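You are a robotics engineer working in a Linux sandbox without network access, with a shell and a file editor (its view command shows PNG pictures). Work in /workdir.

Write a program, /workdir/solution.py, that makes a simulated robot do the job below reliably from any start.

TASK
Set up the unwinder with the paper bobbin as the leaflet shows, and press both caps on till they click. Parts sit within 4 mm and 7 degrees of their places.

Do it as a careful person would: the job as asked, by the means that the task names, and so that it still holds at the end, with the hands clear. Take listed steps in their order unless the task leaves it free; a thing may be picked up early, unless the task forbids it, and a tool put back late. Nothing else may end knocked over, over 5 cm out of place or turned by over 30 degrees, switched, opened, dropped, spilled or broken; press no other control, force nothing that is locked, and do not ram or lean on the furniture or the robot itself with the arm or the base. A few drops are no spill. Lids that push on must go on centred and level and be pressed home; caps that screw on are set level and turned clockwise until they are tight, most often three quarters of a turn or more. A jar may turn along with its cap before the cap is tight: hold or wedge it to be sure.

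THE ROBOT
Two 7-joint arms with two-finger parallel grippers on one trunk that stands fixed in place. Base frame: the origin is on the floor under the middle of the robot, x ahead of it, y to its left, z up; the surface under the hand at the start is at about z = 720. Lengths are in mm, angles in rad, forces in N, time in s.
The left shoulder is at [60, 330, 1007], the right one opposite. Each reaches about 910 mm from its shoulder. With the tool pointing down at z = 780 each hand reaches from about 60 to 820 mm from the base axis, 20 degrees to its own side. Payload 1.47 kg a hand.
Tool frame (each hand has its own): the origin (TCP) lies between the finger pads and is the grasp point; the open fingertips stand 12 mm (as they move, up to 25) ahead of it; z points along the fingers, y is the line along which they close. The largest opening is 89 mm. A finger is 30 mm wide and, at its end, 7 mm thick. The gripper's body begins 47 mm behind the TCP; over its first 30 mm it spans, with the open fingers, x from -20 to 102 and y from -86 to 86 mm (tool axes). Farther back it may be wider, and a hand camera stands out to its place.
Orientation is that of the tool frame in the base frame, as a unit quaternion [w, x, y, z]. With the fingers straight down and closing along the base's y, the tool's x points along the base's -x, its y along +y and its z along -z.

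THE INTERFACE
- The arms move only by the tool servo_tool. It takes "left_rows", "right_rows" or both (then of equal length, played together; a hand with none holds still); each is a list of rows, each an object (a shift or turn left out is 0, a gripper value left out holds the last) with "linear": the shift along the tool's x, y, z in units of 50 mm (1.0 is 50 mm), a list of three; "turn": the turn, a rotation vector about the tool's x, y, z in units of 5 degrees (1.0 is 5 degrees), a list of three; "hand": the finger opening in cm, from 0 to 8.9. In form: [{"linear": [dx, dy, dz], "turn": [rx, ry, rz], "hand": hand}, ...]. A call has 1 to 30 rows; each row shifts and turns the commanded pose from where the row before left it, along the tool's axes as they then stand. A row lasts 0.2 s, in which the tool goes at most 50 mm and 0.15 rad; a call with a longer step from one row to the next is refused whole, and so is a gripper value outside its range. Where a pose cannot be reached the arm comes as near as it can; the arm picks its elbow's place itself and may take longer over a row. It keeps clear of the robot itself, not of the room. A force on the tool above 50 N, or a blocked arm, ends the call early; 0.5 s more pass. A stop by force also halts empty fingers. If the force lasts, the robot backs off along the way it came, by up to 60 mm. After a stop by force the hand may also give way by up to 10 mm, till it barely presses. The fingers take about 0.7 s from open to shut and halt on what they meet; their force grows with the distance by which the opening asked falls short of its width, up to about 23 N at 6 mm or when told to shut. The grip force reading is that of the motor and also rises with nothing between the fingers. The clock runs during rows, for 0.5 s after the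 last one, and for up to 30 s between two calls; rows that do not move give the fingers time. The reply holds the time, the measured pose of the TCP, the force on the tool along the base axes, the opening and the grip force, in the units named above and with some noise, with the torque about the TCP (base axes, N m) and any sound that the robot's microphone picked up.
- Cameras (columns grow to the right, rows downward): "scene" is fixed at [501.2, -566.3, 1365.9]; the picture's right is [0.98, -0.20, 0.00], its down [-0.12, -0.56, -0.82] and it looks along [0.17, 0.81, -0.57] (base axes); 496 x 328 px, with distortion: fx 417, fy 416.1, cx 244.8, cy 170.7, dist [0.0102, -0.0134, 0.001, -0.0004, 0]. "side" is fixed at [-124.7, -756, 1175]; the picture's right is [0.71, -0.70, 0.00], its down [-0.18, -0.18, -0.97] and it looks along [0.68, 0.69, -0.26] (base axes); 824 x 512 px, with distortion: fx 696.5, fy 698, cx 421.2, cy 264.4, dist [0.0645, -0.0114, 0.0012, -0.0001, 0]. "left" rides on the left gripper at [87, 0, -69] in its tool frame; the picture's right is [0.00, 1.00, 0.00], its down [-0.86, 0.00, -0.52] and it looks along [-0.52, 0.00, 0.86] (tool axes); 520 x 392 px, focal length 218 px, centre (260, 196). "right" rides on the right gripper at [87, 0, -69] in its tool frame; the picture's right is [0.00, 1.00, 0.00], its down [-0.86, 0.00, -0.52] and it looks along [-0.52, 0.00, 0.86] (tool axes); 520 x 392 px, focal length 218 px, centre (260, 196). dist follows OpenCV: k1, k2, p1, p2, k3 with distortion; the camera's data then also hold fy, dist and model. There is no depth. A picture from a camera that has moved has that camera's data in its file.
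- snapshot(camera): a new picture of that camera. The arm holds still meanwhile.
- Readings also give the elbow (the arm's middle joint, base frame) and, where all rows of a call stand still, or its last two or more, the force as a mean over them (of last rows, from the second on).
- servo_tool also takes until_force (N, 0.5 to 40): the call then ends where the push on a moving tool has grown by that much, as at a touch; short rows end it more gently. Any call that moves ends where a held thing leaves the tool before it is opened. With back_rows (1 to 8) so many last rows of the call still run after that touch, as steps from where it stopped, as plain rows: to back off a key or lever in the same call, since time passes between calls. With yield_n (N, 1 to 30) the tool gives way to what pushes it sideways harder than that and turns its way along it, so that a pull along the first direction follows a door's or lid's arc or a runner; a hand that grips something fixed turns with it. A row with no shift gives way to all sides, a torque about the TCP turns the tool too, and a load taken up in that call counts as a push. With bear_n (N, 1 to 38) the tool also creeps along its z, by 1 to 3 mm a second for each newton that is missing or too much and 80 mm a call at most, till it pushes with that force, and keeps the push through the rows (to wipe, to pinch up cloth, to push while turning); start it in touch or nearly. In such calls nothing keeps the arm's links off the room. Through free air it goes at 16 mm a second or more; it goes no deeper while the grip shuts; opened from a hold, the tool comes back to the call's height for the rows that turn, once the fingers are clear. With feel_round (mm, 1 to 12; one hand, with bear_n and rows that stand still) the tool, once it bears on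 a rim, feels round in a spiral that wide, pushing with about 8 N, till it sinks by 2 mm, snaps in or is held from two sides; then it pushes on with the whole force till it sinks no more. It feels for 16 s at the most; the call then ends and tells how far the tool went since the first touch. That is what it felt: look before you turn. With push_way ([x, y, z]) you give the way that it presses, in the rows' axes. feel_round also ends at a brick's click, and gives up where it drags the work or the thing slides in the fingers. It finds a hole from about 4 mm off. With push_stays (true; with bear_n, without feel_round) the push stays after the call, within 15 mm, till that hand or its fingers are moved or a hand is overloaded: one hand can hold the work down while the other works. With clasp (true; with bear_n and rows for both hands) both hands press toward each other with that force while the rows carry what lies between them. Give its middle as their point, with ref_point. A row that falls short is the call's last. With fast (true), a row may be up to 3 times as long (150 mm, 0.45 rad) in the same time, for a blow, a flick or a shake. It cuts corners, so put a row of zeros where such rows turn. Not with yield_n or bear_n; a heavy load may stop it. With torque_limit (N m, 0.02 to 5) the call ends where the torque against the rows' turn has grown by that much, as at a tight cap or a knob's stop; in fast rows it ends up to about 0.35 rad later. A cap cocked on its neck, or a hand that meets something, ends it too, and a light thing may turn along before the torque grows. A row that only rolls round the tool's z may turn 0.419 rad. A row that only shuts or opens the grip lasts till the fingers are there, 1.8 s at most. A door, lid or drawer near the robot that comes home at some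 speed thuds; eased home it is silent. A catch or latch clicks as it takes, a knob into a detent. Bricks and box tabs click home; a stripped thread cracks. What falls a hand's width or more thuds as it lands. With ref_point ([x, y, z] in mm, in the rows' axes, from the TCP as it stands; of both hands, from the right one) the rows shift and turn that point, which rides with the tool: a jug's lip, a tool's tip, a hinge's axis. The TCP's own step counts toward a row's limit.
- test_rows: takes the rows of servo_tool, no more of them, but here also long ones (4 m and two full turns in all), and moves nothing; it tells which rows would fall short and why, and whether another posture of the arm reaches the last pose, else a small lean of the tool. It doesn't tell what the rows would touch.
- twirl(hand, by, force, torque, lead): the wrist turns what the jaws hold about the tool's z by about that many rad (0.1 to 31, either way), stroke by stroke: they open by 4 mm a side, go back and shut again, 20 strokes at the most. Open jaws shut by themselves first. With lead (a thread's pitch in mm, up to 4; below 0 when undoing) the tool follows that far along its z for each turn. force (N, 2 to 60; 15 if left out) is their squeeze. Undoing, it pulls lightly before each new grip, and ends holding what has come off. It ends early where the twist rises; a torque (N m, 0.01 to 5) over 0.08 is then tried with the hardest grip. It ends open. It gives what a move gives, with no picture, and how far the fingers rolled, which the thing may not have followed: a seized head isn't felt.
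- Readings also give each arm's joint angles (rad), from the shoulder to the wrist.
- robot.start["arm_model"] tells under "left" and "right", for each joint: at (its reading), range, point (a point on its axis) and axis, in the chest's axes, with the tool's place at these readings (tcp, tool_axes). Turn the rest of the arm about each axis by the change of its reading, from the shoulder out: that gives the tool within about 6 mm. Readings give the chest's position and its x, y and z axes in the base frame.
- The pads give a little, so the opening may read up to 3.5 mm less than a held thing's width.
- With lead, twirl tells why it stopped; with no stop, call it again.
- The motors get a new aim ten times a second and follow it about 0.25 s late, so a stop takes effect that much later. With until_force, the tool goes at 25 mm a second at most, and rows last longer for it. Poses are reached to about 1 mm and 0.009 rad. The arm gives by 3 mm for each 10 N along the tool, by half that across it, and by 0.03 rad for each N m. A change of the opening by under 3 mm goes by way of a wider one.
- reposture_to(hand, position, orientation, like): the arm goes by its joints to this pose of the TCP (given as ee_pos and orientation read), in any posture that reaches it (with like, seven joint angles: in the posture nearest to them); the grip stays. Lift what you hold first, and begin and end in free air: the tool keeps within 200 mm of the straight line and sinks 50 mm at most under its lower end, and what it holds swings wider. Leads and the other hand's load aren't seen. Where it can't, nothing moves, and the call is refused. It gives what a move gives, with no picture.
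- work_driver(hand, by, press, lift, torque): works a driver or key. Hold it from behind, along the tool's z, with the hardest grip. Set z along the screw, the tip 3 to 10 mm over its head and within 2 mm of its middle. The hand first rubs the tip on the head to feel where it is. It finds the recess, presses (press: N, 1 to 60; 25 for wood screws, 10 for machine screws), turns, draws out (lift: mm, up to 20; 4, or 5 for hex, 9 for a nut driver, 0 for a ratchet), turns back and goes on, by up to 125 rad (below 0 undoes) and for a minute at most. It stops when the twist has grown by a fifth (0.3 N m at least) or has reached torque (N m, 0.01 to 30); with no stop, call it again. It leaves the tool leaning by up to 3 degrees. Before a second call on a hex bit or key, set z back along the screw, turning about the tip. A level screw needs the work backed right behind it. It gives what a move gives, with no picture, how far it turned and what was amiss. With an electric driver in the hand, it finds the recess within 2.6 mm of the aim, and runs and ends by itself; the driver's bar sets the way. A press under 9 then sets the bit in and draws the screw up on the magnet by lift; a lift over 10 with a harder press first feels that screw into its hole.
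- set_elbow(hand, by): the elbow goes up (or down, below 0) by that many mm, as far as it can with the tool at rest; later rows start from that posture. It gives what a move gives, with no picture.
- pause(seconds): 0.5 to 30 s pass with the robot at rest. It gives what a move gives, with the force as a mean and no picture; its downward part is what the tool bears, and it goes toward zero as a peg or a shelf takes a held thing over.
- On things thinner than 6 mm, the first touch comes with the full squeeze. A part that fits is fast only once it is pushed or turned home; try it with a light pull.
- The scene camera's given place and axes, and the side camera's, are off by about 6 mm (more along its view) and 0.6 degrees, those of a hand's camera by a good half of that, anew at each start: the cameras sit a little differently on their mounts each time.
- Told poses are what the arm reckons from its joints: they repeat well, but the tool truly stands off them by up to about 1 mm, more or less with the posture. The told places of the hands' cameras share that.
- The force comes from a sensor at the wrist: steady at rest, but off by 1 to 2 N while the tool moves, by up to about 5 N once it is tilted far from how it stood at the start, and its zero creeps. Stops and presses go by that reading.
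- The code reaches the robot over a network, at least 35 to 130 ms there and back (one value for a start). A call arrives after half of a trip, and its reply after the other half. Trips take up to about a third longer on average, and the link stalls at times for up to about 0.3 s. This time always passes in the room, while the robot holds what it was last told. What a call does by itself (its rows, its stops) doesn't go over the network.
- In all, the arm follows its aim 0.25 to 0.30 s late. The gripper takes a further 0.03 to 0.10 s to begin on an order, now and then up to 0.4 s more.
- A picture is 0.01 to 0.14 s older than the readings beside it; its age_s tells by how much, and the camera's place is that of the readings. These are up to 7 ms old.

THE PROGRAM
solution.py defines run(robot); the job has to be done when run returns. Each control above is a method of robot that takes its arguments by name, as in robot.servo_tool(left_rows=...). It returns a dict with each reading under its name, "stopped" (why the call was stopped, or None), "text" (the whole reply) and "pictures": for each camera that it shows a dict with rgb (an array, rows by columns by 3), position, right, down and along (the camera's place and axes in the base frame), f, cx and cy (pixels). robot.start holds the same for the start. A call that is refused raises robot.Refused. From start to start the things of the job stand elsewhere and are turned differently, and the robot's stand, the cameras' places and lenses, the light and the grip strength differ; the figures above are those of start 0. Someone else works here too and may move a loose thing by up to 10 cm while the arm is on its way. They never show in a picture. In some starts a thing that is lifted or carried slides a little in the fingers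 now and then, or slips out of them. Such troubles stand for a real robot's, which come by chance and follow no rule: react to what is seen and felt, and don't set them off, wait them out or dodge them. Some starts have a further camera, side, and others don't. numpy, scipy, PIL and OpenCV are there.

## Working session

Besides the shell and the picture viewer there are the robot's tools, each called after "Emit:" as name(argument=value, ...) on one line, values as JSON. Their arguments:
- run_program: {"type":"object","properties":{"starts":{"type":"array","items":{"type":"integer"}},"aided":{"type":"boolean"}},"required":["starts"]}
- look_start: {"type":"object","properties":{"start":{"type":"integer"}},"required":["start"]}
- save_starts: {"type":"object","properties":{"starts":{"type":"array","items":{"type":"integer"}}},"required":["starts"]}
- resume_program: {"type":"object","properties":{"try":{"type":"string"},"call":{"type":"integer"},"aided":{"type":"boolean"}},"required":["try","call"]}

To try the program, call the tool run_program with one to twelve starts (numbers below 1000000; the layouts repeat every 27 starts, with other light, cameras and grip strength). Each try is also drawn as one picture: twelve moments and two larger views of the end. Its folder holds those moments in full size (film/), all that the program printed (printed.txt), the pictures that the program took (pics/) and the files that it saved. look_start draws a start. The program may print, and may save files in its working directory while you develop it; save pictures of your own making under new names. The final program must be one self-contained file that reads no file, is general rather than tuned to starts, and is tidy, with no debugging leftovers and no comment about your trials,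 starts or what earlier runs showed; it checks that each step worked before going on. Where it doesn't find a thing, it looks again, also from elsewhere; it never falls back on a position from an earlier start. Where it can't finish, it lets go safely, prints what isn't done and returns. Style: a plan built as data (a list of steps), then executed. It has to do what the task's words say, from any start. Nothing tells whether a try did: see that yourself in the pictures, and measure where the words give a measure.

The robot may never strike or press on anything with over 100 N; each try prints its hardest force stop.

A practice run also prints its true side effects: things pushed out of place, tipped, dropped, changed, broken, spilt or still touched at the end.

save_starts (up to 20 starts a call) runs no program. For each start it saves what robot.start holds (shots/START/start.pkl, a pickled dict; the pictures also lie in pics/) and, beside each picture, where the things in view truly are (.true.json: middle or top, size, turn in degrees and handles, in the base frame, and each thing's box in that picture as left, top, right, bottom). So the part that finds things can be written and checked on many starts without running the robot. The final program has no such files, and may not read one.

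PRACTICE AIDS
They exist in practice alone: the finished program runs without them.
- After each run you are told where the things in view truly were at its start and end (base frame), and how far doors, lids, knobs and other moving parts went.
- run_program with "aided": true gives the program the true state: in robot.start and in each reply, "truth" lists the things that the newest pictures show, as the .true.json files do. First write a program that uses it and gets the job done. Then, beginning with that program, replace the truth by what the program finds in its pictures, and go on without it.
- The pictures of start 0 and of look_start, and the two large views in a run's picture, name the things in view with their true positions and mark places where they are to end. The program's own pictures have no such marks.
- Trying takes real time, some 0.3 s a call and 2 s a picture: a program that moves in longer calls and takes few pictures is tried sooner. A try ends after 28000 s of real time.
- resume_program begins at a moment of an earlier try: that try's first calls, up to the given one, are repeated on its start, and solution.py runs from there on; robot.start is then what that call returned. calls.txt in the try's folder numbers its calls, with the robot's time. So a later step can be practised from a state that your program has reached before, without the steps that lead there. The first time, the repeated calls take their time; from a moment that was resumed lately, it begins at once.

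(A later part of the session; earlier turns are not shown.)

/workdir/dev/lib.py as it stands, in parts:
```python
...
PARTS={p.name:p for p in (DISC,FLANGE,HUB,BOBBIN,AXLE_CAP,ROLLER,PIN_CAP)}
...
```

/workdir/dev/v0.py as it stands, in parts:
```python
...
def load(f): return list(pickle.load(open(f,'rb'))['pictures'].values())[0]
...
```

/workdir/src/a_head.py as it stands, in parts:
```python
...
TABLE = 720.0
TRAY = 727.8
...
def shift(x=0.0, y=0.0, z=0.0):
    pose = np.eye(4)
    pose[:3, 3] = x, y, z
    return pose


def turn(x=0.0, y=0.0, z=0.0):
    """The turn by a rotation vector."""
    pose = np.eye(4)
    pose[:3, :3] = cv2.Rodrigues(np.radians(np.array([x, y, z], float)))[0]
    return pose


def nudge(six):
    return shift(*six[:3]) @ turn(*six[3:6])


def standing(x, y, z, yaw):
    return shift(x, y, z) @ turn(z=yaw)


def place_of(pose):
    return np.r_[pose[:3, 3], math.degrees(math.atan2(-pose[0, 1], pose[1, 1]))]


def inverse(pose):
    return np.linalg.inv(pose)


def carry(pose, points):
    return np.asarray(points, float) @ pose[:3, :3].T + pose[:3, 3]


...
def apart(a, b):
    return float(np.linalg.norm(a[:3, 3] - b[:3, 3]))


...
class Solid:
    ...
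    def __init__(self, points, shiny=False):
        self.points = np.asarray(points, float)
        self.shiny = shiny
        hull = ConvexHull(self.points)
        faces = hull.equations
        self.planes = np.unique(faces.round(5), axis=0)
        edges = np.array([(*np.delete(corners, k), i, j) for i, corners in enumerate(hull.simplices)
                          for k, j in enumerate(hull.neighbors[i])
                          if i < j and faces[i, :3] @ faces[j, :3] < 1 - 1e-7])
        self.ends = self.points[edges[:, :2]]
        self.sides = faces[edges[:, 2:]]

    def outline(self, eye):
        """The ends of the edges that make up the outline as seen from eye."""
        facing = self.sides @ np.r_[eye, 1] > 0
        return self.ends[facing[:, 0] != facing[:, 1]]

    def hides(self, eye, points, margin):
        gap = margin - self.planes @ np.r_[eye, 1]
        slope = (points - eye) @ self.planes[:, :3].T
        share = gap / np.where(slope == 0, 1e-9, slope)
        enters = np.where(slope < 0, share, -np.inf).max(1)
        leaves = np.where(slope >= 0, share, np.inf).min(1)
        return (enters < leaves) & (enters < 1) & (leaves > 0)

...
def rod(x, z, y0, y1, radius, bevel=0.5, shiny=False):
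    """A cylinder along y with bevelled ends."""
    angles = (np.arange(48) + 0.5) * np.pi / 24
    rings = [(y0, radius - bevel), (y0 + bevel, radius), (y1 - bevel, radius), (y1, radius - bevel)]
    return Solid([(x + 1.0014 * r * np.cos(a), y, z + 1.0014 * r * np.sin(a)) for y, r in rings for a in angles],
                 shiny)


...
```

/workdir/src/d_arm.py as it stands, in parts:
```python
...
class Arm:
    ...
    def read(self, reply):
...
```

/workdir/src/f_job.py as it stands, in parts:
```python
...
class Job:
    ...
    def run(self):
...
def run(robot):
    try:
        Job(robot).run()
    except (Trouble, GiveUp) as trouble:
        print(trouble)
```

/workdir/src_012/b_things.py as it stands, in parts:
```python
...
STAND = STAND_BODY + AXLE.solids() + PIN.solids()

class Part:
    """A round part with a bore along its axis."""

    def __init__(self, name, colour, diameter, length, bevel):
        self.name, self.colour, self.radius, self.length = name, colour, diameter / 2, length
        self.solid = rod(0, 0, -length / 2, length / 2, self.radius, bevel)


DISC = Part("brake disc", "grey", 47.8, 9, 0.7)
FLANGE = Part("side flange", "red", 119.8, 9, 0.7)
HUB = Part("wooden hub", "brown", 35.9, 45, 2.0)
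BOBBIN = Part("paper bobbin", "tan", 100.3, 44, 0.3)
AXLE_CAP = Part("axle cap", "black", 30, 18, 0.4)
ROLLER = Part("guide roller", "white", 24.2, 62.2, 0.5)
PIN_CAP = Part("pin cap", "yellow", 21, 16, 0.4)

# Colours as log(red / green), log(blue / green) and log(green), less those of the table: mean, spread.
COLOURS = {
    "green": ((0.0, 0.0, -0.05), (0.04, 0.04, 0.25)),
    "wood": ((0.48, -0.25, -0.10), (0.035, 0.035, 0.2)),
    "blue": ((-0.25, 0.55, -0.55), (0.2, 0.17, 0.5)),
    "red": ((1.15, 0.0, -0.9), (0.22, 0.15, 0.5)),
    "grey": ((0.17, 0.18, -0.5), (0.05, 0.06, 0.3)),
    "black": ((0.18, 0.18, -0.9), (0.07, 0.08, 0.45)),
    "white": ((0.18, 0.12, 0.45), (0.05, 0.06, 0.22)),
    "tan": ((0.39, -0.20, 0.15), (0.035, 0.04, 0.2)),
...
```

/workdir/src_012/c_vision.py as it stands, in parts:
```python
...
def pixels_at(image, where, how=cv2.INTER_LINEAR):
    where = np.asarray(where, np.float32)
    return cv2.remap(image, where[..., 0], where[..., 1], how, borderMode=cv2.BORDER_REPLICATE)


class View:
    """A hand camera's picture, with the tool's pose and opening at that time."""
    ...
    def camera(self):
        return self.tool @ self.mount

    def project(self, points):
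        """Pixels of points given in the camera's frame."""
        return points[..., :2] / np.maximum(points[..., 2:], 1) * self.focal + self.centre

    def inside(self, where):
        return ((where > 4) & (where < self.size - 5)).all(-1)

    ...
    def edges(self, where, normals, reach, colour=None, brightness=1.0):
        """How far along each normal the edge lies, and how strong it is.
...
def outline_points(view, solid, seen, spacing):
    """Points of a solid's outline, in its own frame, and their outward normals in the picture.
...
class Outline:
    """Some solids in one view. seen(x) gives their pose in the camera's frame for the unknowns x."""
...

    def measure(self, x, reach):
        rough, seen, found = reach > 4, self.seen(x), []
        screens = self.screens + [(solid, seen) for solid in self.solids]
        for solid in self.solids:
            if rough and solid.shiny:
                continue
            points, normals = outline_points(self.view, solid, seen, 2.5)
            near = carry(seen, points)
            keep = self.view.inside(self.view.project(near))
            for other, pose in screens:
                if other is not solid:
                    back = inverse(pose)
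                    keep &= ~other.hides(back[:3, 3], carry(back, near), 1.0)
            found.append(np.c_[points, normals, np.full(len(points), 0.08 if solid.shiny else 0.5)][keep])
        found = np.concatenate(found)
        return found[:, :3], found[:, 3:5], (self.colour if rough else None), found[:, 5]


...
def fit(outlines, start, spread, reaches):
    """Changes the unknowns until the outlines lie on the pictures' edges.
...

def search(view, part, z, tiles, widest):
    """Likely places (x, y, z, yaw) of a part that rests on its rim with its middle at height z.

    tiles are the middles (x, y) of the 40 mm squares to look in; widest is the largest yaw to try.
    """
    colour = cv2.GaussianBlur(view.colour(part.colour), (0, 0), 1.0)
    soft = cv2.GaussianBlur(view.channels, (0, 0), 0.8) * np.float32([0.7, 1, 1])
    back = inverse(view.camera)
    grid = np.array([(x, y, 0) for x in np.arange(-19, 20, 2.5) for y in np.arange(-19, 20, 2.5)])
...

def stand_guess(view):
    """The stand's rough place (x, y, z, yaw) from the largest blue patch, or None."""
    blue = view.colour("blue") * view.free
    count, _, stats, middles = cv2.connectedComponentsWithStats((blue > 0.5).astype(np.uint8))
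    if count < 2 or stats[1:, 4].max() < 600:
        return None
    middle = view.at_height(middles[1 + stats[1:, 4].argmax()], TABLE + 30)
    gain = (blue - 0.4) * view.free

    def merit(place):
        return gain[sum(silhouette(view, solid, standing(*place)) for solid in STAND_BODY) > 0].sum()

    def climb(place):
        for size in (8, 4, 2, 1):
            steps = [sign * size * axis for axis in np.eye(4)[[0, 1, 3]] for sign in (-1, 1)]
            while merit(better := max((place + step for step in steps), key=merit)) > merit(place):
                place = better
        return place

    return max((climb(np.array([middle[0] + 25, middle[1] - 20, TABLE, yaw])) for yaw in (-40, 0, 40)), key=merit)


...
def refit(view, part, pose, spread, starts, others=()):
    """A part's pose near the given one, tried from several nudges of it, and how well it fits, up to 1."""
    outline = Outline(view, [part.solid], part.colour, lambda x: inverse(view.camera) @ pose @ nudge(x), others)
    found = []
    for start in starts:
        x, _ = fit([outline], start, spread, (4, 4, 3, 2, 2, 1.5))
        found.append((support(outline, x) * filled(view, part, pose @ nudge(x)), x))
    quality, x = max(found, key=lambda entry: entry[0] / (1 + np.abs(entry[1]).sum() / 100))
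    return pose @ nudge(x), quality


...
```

View /workdir/m1.png

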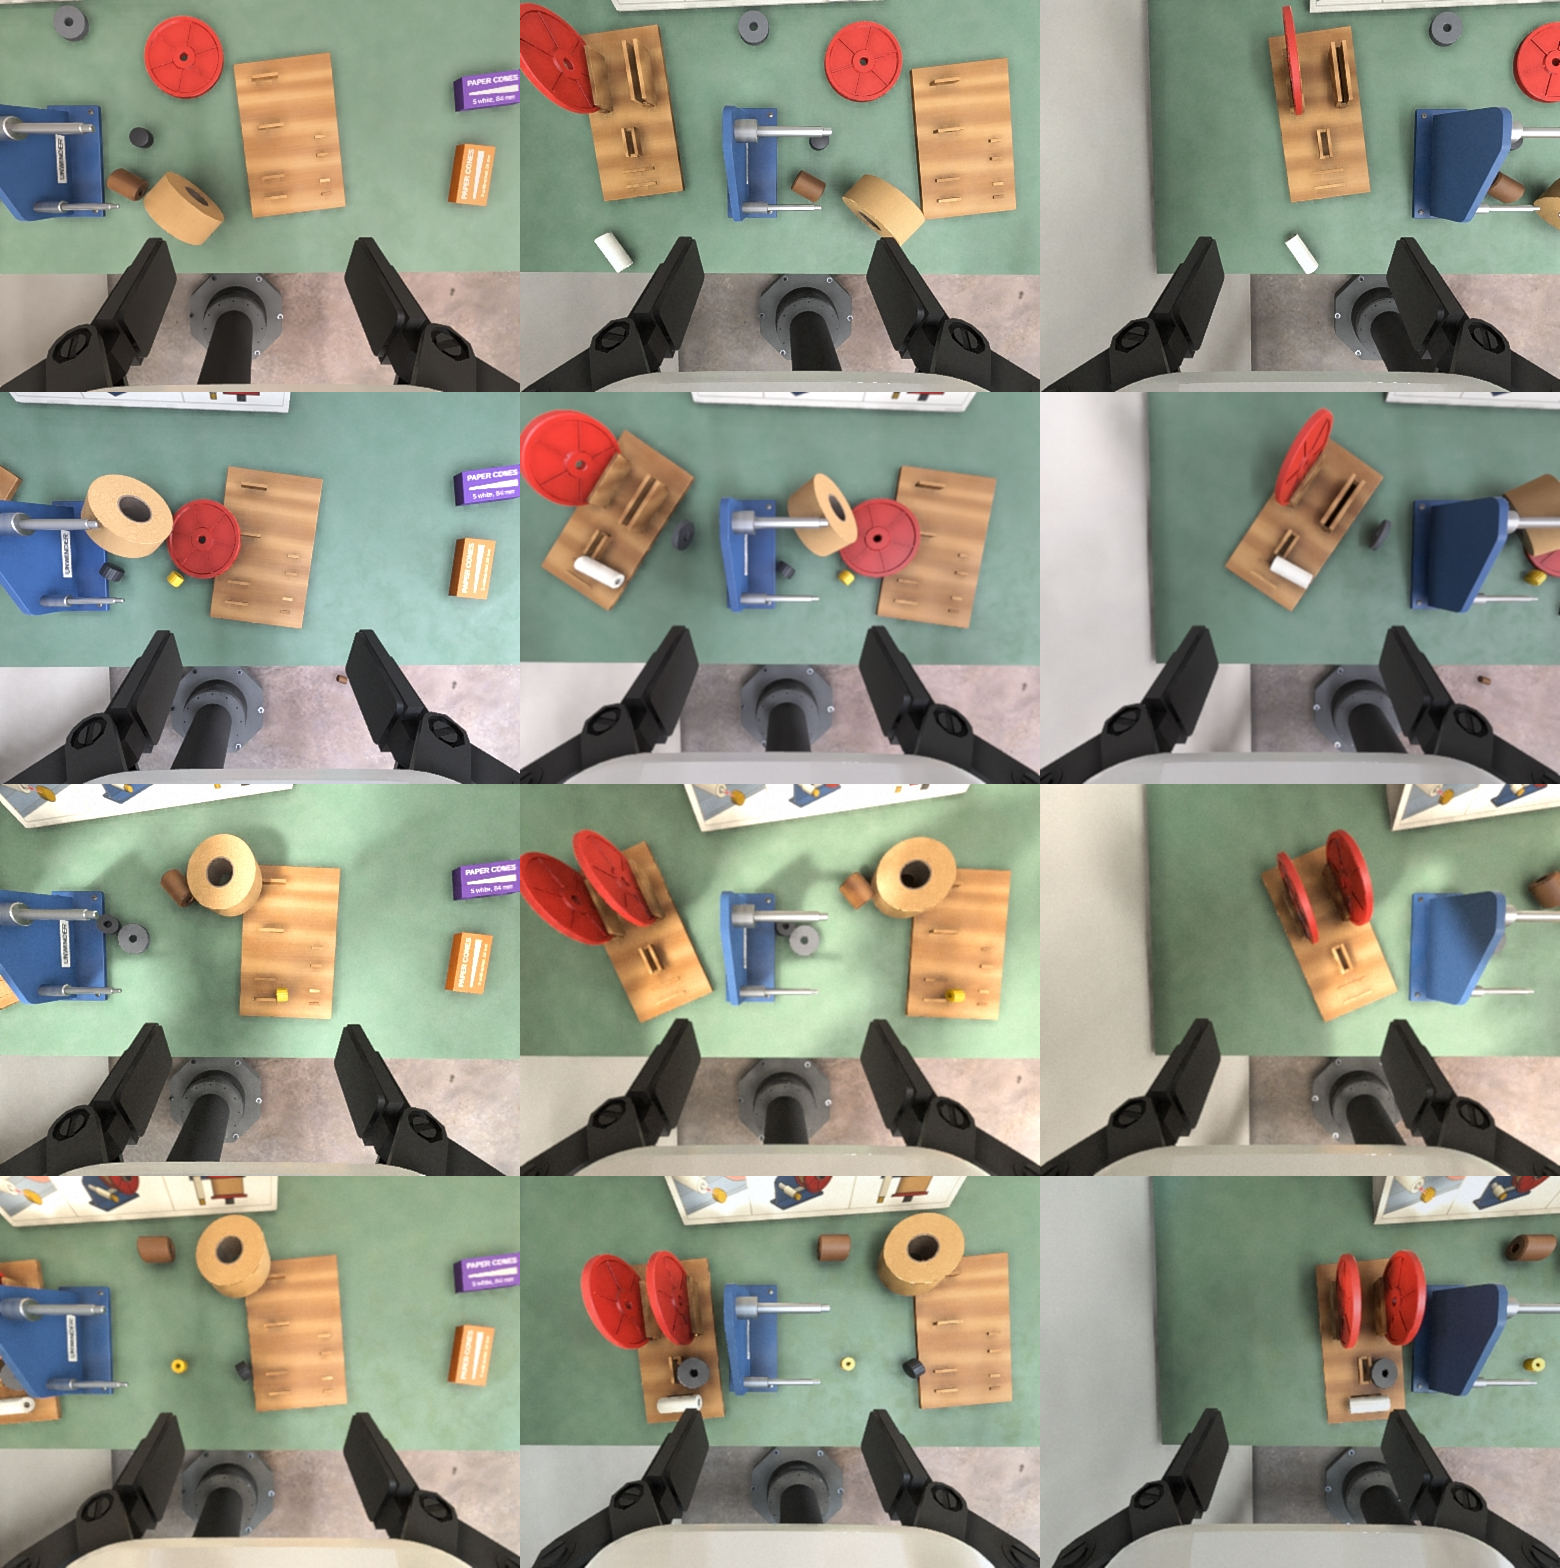

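```bash
cd /workdir && python3 - <<'E'
def sub(f,a,b,n=1):
    s=open(f).read(); assert a in s,(f,a); open(f,'w').write(s.replace(a,b,n))
sub('src/a_head.py','''def standing(x, y, z, yaw):
    return shift(x, y, z) @ turn(z=yaw)


def place_of(pose):
    return np.r_[pose[:3, 3], math.degrees(math.atan2(-pose[0, 1], pose[1, 1]))]
''','''def standing(x, y, z, yaw, pitch=0.0):
    return shift(x, y, z) @ turn(z=yaw) @ turn(x=pitch)


def place_of(pose):
    """Where a pose is, with the yaw and the pitch of its y axis."""
    x, y, z = pose[:3, 1]
    return np.r_[pose[:3, 3], np.degrees([math.atan2(-x, y), math.atan2(z, math.hypot(x, y))])]


def aligned(pose, other):
    """The pose with the same place and y line that is turned least from the other."""
    axis = other[:3, :3].T @ pose[:3, 1]
    _, _, _, yaw, pitch = place_of(np.outer(np.r_[axis * np.sign(axis[1]), 0], np.ones(4)))
    return shift(*(pose - other)[:3, 3]) @ other @ standing(0, 0, 0, yaw, pitch)
''')
s=open('src/c_vision.py').read()
a=s.index('def search('); b=s.index('def stand_guess')
s=s[:a]+'''def attitudes(part, widest=90, pitches=(0,)):
    """The yaws and pitches to try in a search for a part."""
    fine = 5 if part.radius > 40 else 9
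    return [(yaw, pitch) for pitch in pitches for yaw in
            (np.arange(-widest, widest + 1, fine) if pitch == 0 else np.arange(0, 360 if pitch < 90 else 1, 3 * fine))]


def search(view, part, level, tiles, turns):
    """Likely poses of a part whose lowest point is at a level, turned by one of the (yaw, pitch) pairs.

    tiles are the middles (x, y) of the 40 mm squares to look in.
    """
    colour = cv2.GaussianBlur(view.colour(part.colour), (0, 0), 1.0)
    soft = cv2.GaussianBlur(view.channels, (0, 0), 0.8) * np.float32([0.7, 1, 1])
    back = inverse(view.camera)
    grid = np.array([(x, y, 0) for x in np.arange(-19, 20, 2.5) for y in np.arange(-19, 20, 2.5)])
    patch = cv2.blur(colour * view.free, (7, 7))
    found = []
    for x, y in tiles:
        probes = view.project(carry(back, grid + (x, y, level + part.radius)))[None]
        if (pixels_at(patch, probes) * view.inside(probes)).max() < 0.2:
            continue
        for yaw, pitch in turns:
            pose = standing(x, y, level + part.height(pitch), yaw, pitch)
            seen = back @ pose
            spacing = (2 * part.radius + part.length) * view.focal / max(seen[2, 3], 50) / 20
            points, normals = outline_points(view, part.solid, seen, spacing)
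            flat = view.project(carry(seen, points) + (grid @ back[:3, :3].T)[:, None])
            shown = view.inside(flat) * pixels_at(view.free, flat)
            inner, core = flat - 2.5 * normals, (flat + flat.mean(1, keepdims=True)) / 2
            step = np.linalg.norm(pixels_at(soft, flat - 1.7 * normals) - pixels_at(soft, flat + 1.7 * normals), axis=2)
            merit = (2 * step / (step + 12) + np.sqrt(pixels_at(colour, core) * pixels_at(colour, inner))) / 3
            merit = (merit * shown).sum(1) / np.maximum(shown.sum(1), 0.75 * len(points))
            found.append((merit.max(), shift(*grid[merit.argmax()]) @ pose))
    poses = []
    for _, pose in sorted(found, key=lambda entry: -entry[0]):
        if len(poses) < 10 and all(apart(pose, other) > 8 or abs(pose[:3, 1] @ other[:3, 1]) < 0.94 for other in poses):
            poses.append(pose)
    return poses


def settle(views, part, pose, others=(), free=False, reaches=(3, 3, 2, 2, 1.5)):
    """The pose of a part that best fits the views near the given one, and how well it fits, up to 1.

    Unless it is free, the part only slides and turns on its level.
    """
    def moved(x):
        return shift(*pose[:3, 3] + x[:3]) @ turn(*x[3:]) @ shift(*-pose[:3, 3]) @ pose

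    outlines = [Outline(view, [part.solid], part.colour, lambda x, back=inverse(view.camera): back @ moved(x), others)
                for view in views]
    x, _ = fit(outlines, np.zeros(6), (8, 8, 4, 8, 8, 15) if free else (8, 8, 0.15, 0.01, 0.01, 15), reaches)
    qualities = sorted(support(outline, x) * filled(outline, part, x) for outline in outlines)
    return moved(x), qualities[-2:][0]


def support(outline, x):
    """How well edges bear an outline out on all of its sides, up to 1."""
    points, normals, _, _ = outline.measure(x, 2)
    if len(points) < 10:
        return 0.0
    miss, strength = outline.view.edges(outline.view.project(carry(outline.seen(x), points)), normals, 2, None, 0.7)
    agreement = strength ** 2 / (strength ** 2 + 25) * np.exp(-0.5 * (miss / 0.8) ** 2)
    main = np.linalg.eigh(normals.T @ normals)[1].T
    weights = np.clip(np.r_[main, -main] @ normals.T - 0.6, 0, 1)
    return float(np.prod((weights @ agreement + 0.03) / (weights.sum(1) + 0.2)) ** 0.35)


def filled(outline, part, x):
    """How well the colour inside a part's outline suits the part, up to 1."""
    points = carry(outline.seen(x), part.filling)
    shown = outline.shown(points)
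    if shown.mean() < 0.25:
        return 0.0
    colour = pixels_at(outline.view.colour(part.colour), outline.view.project(points[shown])[None])
    return min(1.0, float(np.sqrt(colour).mean()) / 0.7)


def locate(view, part, level, tiles, turns, others=()):
    """The distinct poses in which a part may rest on a level, with their fit, the best first."""
    found = [settle([view], part, pose, others, free=abs(pose[2, 1]) > 0.1)
             for pose in search(view, part, level, tiles, turns)]
    poses = []
    for pose, quality in sorted(found, key=lambda entry: -entry[1]):
        if all(apart(pose, other) > max(25, 0.8 * part.radius) for other, _ in poses):
            poses.append((pose, quality))
    return poses


def pin_down(views, part, guesses, others):
    """A part's pose from several views and some guesses at it, and how well it fits, up to 1.

    A pose in which it rests level on the table or a tray is preferred to one that fits about as well.
    """
    found = [settle(views, part, guess, others, True, reaches) for guess in guesses
             for reaches in ((3, 3, 3, 2, 2, 1.5), (9, 6, 4, 3, 2, 2, 1.5))]
    pose, quality = max(found, key=lambda entry: entry[1])
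    found = [(pose, 0.8 * quality)]
    for x, y, z, yaw, pitch in (place_of(pose), place_of(guesses[0])):
        pitch = 90 * round(pitch / 90)
        found += [settle(views, part, standing(x, y, level + part.height(pitch), yaw, pitch), others)
                  for level in (TRAY, TABLE) if abs(z - part.height(pitch) - level) < 6]
    return max(found, key=lambda entry: entry[1])


def hollow(view, part, pose):
    """How much darker the middle of the face that a view shows is than the rest of it, and which face that is."""
    eye = carry(inverse(pose), view.camera[:3, 3])
    end = np.sign(eye[1])
    rings = [[(share * part.radius * math.cos(angle), end * part.length / 2, share * part.radius * math.sin(angle))
              for angle in np.arange(0, 6.2, 0.4)] for share in (0.12, 0.65)]
    middle, rest = np.median(pixels_at(view.tint, view.project(carry(inverse(view.camera) @ pose, rings)))[..., 2], axis=1)
    return float(rest - middle), end


def silhouette(view, solid, pose):
    flat = view.project(carry(inverse(view.camera) @ pose, solid.points))
    mask = np.zeros(view.free.shape, np.uint8)
    return cv2.fillConvexPoly(mask, cv2.convexHull(np.clip(16 * flat, -1e5, 1e5).astype(np.int32)), 1, shift=4)


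'''+s[b:]
s=s.replace('''    def measure(self, x, reach):
        rough, seen, found = reach > 4, self.seen(x), []
        screens = self.screens + [(solid, seen) for solid in self.solids]
        for solid in self.solids:
            if rough and solid.shiny:
                continue
            points, normals = outline_points(self.view, solid, seen, 2.5)
            near = carry(seen, points)
            keep = self.view.inside(self.view.project(near))
            for other, pose in screens:
                if other is not solid:
                    back = inverse(pose)
                    keep &= ~other.hides(back[:3, 3], carry(back, near), 1.0)
''','''    def shown(self, points, screens=()):
        """Which points, given in the camera's frame, nothing hides."""
        keep = self.view.inside(self.view.project(points))
        for solid, pose in [*self.screens, *screens]:
            back = inverse(pose)
            keep &= ~solid.hides(back[:3, 3], carry(back, points), 1.0)
        return keep

    def measure(self, x, reach):
        rough, seen, found = reach > 4, self.seen(x), []
        for solid in self.solids:
            if rough and solid.shiny:
                continue
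            points, normals = outline_points(self.view, solid, seen, 2.5)
            keep = self.shown(carry(seen, points), [(other, seen) for other in self.solids if other is not solid])
''')
s=s.replace("support(outline, x) * filled(view, part, pose @ nudge(x))","support(outline, x) * filled(outline, part, x)")
open('src/c_vision.py','w').write(s)
sub('src/a_head.py','''    def hides(self, eye, points, margin):
''','''    def hides(self, eye, points, margin):
        rays, middle = points - eye, self.middle - eye
        if not (np.linalg.norm(np.cross(rays, middle), axis=1) < (self.reach + 2) * np.linalg.norm(rays, axis=1)).any():
            return np.zeros(len(points), bool)
''')
sub('src/a_head.py','''        gap = margin - self.planes @ np.r_[eye, 1]
        slope = (points - eye) @ self.planes[:, :3].T
        share = gap / np.where''','''        slope = rays @ self.planes[:, :3].T
        share = (margin - self.planes @ np.r_[eye, 1]) / np.where''')
sub('src/a_head.py','''        self.shiny = shiny
''','''        self.shiny = shiny
        self.middle = self.points.mean(0)
        self.reach = np.linalg.norm(self.points - self.middle, axis=1).max()
''')
s=open('src/b_things.py').read()
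a=s.index('class Part:'); b=s.index('# Colours as')
s=s[:a]+'''class Part:
    """A round part with a bore along its axis. A cap's bore is open toward +y only."""

    def __init__(self, name, colour, diameter, length, bore, bevel, cap=False):
        self.name, self.colour, self.radius, self.length = name, colour, diameter / 2, length
        self.bore, self.cap = bore, cap
        self.solid = rod(0, 0, -length / 2, length / 2, self.radius, bevel)
        self.filling = np.array([(r * math.cos(angle), y * length, r * math.sin(angle))
                                 for r in self.radius * np.array([0.35, 0.6, 0.85]) for y in (-0.38, -0.13, 0.13, 0.38)
                                 for angle in np.arange(0, 6.2, 0.35)])

    def height(self, pitch):
        """How far its middle is above its lowest point."""
        return self.radius * math.cos(math.radians(pitch)) + self.length / 2 * abs(math.sin(math.radians(pitch)))


DISC = Part("brake disc", "grey", 47.8, 9, 13, 0.7)
FLANGE = Part("side flange", "red", 119.8, 9, 13, 0.7)
HUB = Part("wooden hub", "brown", 35.9, 45, 13, 2.0)
BOBBIN = Part("paper bobbin", "tan", 100.3, 44, 37, 0.3)
AXLE_CAP = Part("axle cap", "black", 30, 18, 9, 0.4, cap=True)
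ROLLER = Part("guide roller", "white", 24.2, 62.2, 10, 0.5)
PIN_CAP = Part("pin cap", "yellow", 21, 16, 6, 0.4, cap=True)

'''+s[b:]
open('src/b_things.py','w').write(s)
E
cat > dev/t5.py <<'E'
# offline: general location of dropped parts in the last three views of the drop runs
exec(open('/workdir/dev/lib.py').read())
ims=[]
for d in sorted(glob.glob('/workdir/runs/013*')):
    n=len(glob.glob(d+'/v*.pkl')); run=d.split('/')[-1]
    vs=[]
    for k in (n-2,n-1,n):
        dd=pickle.load(open(d+'/v%03d.pkl'%k,'rb')); v=View(dd['pic'],dd['tool'],dd['width'],dd['mount'],dd['tc']); v.rgb=dd['pic']['rgb']; v.d=dd; vs.append(v)
    stand=vs[1].d['stand']; fixed=[(s,stand) for s in STAND]
    T={}
    for v in vs:
        t=v.d['truth']; t=t['things'] if isinstance(t,dict) else t
        for x in t:
            if x['name'] in PARTS and x['centre'][2]>700: T[(x['name'],tuple(x['centre']))]=x
    for (name,c),x in T.items():
        part=PARTS[name]; c=np.array(c); ry=c[1]-stand[1,3]
        i=int(np.argmin([abs(ry-y) for y in (-270,-30,240)])); v=vs[i]; y0=(-270,-30,240)[i]
        tiles=[carry(stand,(xx,y0+dy,0))[:2] for xx in range(-190,230,40) for dy in range(-220,240,40)]
        t0=time.time()
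        f=locate(v,part,TABLE+4,tiles,attitudes(part,90,(0,25,50,70,90)),fixed)
        r=[k for k,(p,q) in enumerate(f) if np.linalg.norm(p[:2,3]-c[:2])<15]
        print(run[9:],name[:11].ljust(11),(c-stand[:3,3]).round(),x['tilt'],'rank',r[:1],*( [(place_of(f[r[0]][0])-np.r_[c,0,0]).round(),round(f[r[0]][1],2)] if r else []),'other',round(max([q for k,(p,q) in enumerate(f) if k not in r[:1]],default=0),2),'%.0fs'%(time.time()-t0))
E
python3 dev/t5.py
```

```text
1 brake disc  [183.  17.   5.] 0 rank [0] [  -1.   -2.    3. -104.   89.] 0.66 other 0.27 3s
1 side flange [ 93. 254.  68.] 90 rank [0] [ 3. -2. -3.  7. -0.] 0.62 other 0.19 2s
1 wooden hub  [-63. -69.  19.] 90 rank [0] [ -0.  -0.   4. -31.  -0.] 0.66 other 0 2s
1 paper bobbi [ -96. -168.   51.] 90 rank [0] [ 1. -1.  4. 48.  0.] 0.72 other 0.13 6s
1 side flange [ 132. -155.    5.] 180 rank [0] [  0.   1.   1. -58.  89.] 0.9 other 0.17 3s
1 guide rolle [-171.  242.   13.] 90 rank [0] [  3.  -3.  15. -62.  27.] 0.74 other 0 1s
1 axle cap    [  9. -87.  10.] 0 rank [0] [ -5.  -0.  10. -76.  -0.] 0.48 other 0 3s
10 side flange [ 31. 227.  66.] 90 rank [0] [  1.  -2.  -3. -15.   0.] 0.7 other 0.09 2s
10 wooden hub  [ 85. -99.  17.] 90 rank [0] [-3. -7. 12. 53. 65.] 0.33 other 0 4s
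10 paper bobbi [ 151. -113.   48.] 90 rank [0] [-2. -0.  5.  6. -0.] 0.45 other 0.34 9s
10 side flange [  5. -88.  58.] 91 rank [0] [   0.   -7.    1. -177.   26.] 0.67 other 0 3s
10 guide rolle [-124.  180.   20.] 95 rank [0] [ -0.  -3.   6. -20.  26.] 0.81 other 0 1s
10 axle cap    [ -65. -174.   22.] 90 rank [0] [ 0.  2. -3.  3. 27.] 0.78 other 0 3s
10 pin cap     [-133. -207.   17.] 90 rank [0] [ -0.   1.  -4. -22.   0.] 0.81 other 0 1s
12 brake disc  [  1. 119.  24.] 90 rank [0] [ -1.   0.   3. 147.  24.] 0.42 other 0.2 3s
12 side flange [ 86. 236.  68.] 90 rank [0] [  4.   1.  -4. -35.   0.] 0.61 other 0.17 2s
12 paper bobbi [ 21. -90.  52.] 52 rank [0] [  -0.   -0.    1. -153.   38.] 0.89 other 0.28 6s
12 side flange [  -3. -180.   15.] 169 rank [0] [ 0. -0.  3.  6. 78.] 0.82 other 0.28 3s
12 guide rolle [-56. 254.  21.] 92 rank [0] [  0.  -1.   5. -29.  27.] 0.82 other 0 2s
12 axle cap    [-52. -37.  15.] 90 rank [0] [-0.  1.  4. 59.  0.] 0.45 other 0 3s
12 pin cap     [ -64. -134.   11.] 90 rank [0] [   1.    0.    5. -131.   18.] 0.84 other 0 0s
15 brake disc  [-30. 103.   3.] 0 rank [0] [ 0.  2.  3. -4. 78.] 0.54 other 0.0 3s
15 side flange [ 12. 301.  66.] 90 rank [0] [ 2.  1. -3. -1.  0.] 0.61 other 0.22 3s
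15 wooden hub  [-6.  1. 25.] 90 rank [0] [-2.  2.  5. 79. 70.] 0.45 other 0 2s
15 paper bobbi [  48. -190.   49.] 90 rank [0] [-1. -1.  4.  3.  0.] 0.73 other 0.31 6s
15 side flange [112. -53.   3.] 0 rank [0] [   1.    1.    2. -104.   89.] 0.93 other 0.32 3s
15 axle cap    [ -59. -320.   22.] 90 rank [0] [   1.   -1.   -2. -159.   15.] 0.84 other 0 2s
15 pin cap     [ -44. -155.   10.] 90 rank [0] [-0. -0.  5. 46. 17.] 0.77 other 0 2s
18 brake disc  [-83. 111.  18.] 163 rank [0] [   0.   -4.   -4. -178.   63.] 0.71 other 0 4s
18 side flange [ 13. 183.  67.] 90 rank [1] [ 2. -1. -4.  5.  0.] 0.57 other 0.65 3s
18 wooden hub  [ 111. -108.   17.] 90 rank [0] [ -3.  -1.   7. 171.  17.] 0.64 other 0.18 4s
18 paper bobbi [  90. -229.   32.] 13 rank [0] [ -1.  -1.  -0. -31.  76.] 0.9 other 0 6s
18 side flange [ 17. 113.  66.] 90 rank [0] [ 2. -2. -3.  6. -0.] 0.65 other 0.57 3s
18 guide rolle [-133.  134.   19.] 90 rank [0] [   4.    6.   18. -147.   60.] 0.65 other 0 2s
18 axle cap    [ -76. -241.   13.] 90 rank [] other 0.32 2s
18 pin cap     [ -69. -137.    7.] 180 rank [0] [ 1.  0.  4. -9. 85.] 0.71 other 0.53 1s
4 side flange [ 22. 227.  67.] 90 rank [1] [ 1. -1. -3.  0. -0.] 0.51 other 0.64 5s
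4 wooden hub  [ 6. -4. 26.] 90 rank [0] [  2.   1.  -4. -30.  -0.] 0.4 other 0 4s
4 paper bobbi [ 109. -155.   57.] 90 rank [0] [ 4.  3. -3. 11. -0.] 0.69 other 0.1 5s
4 side flange [10. 44. 67.] 95 rank [0] [ 4.  7. -8.  3. 23.] 0.47 other 0.2 5s
4 axle cap    [  51. -243.   23.] 90 rank [0] [ 2.  1. -4. 11. -0.] 0.79 other 0 1s
4 pin cap     [-44. -37.  11.] 90 rank [0] [  1.  -0.   3. -72.  -0.] 0.83 other 0 0s
6 side flange [ 44. 218.  67.] 90 rank [0] [ 1. -2. -3. 10. -0.] 0.66 other 0 3s
6 wooden hub  [  40. -122.   18.] 90 rank [0] [-4.  1. 15. 71. 47.] 0.28 other 0 3s
6 paper bobbi [  33. -186.   50.] 90 rank [0] [ -0.  -1.   4. -84.   0.] 0.58 other 0.39 7s
6 side flange [ -2. -87.  59.] 92 rank [0] [-2. -1.  5. -1.  0.] 0.28 other 0.21 3s
6 guide rolle [ -49. -151.   12.] 90 rank [0] [  0.  -1.   4. -25.  -0.] 0.89 other 0.24 2s
6 axle cap    [ -37. -105.    9.] 180 rank [] other 0.0 3s
6 pin cap     [ -77. -260.   19.] 90 rank [0] [ 0.  0. -4.  1. -0.] 0.85 other 0 2s
9 brake disc  [-14. -70.   4.] 0 rank [0] [  -1.    1.    0. -142.   85.] 0.74 other 0.41 4s
9 side flange [ 27. 243.  68.] 90 rank [1] [ 1.  0. -4. 24.  0.] 0.63 other 0.66 4s
9 wooden hub  [  61. -148.   18.] 90 rank [0] [ -2.   1.   4. -48.  -0.] 0.63 other 0.26 3s
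9 paper bobbi [  71. -221.   32.] 12 rank [0] [ 1. -0. -1.  1. 78.] 0.55 other 0.44 7s
9 side flange [ 52. 178.  68.] 90 rank [0] [ 1. -1. -4. 24.  0.] 0.66 other 0.63 3s
9 axle cap    [  6. -36.  13.] 163 rank [0] [-6.  2.  6. 64.  0.] 0.42 other 0 5s
9 pin cap     [-101. -308.   19.] 90 rank [0] [-1.  0. -5.  3. -0.] 0.78 other 0 2s
```

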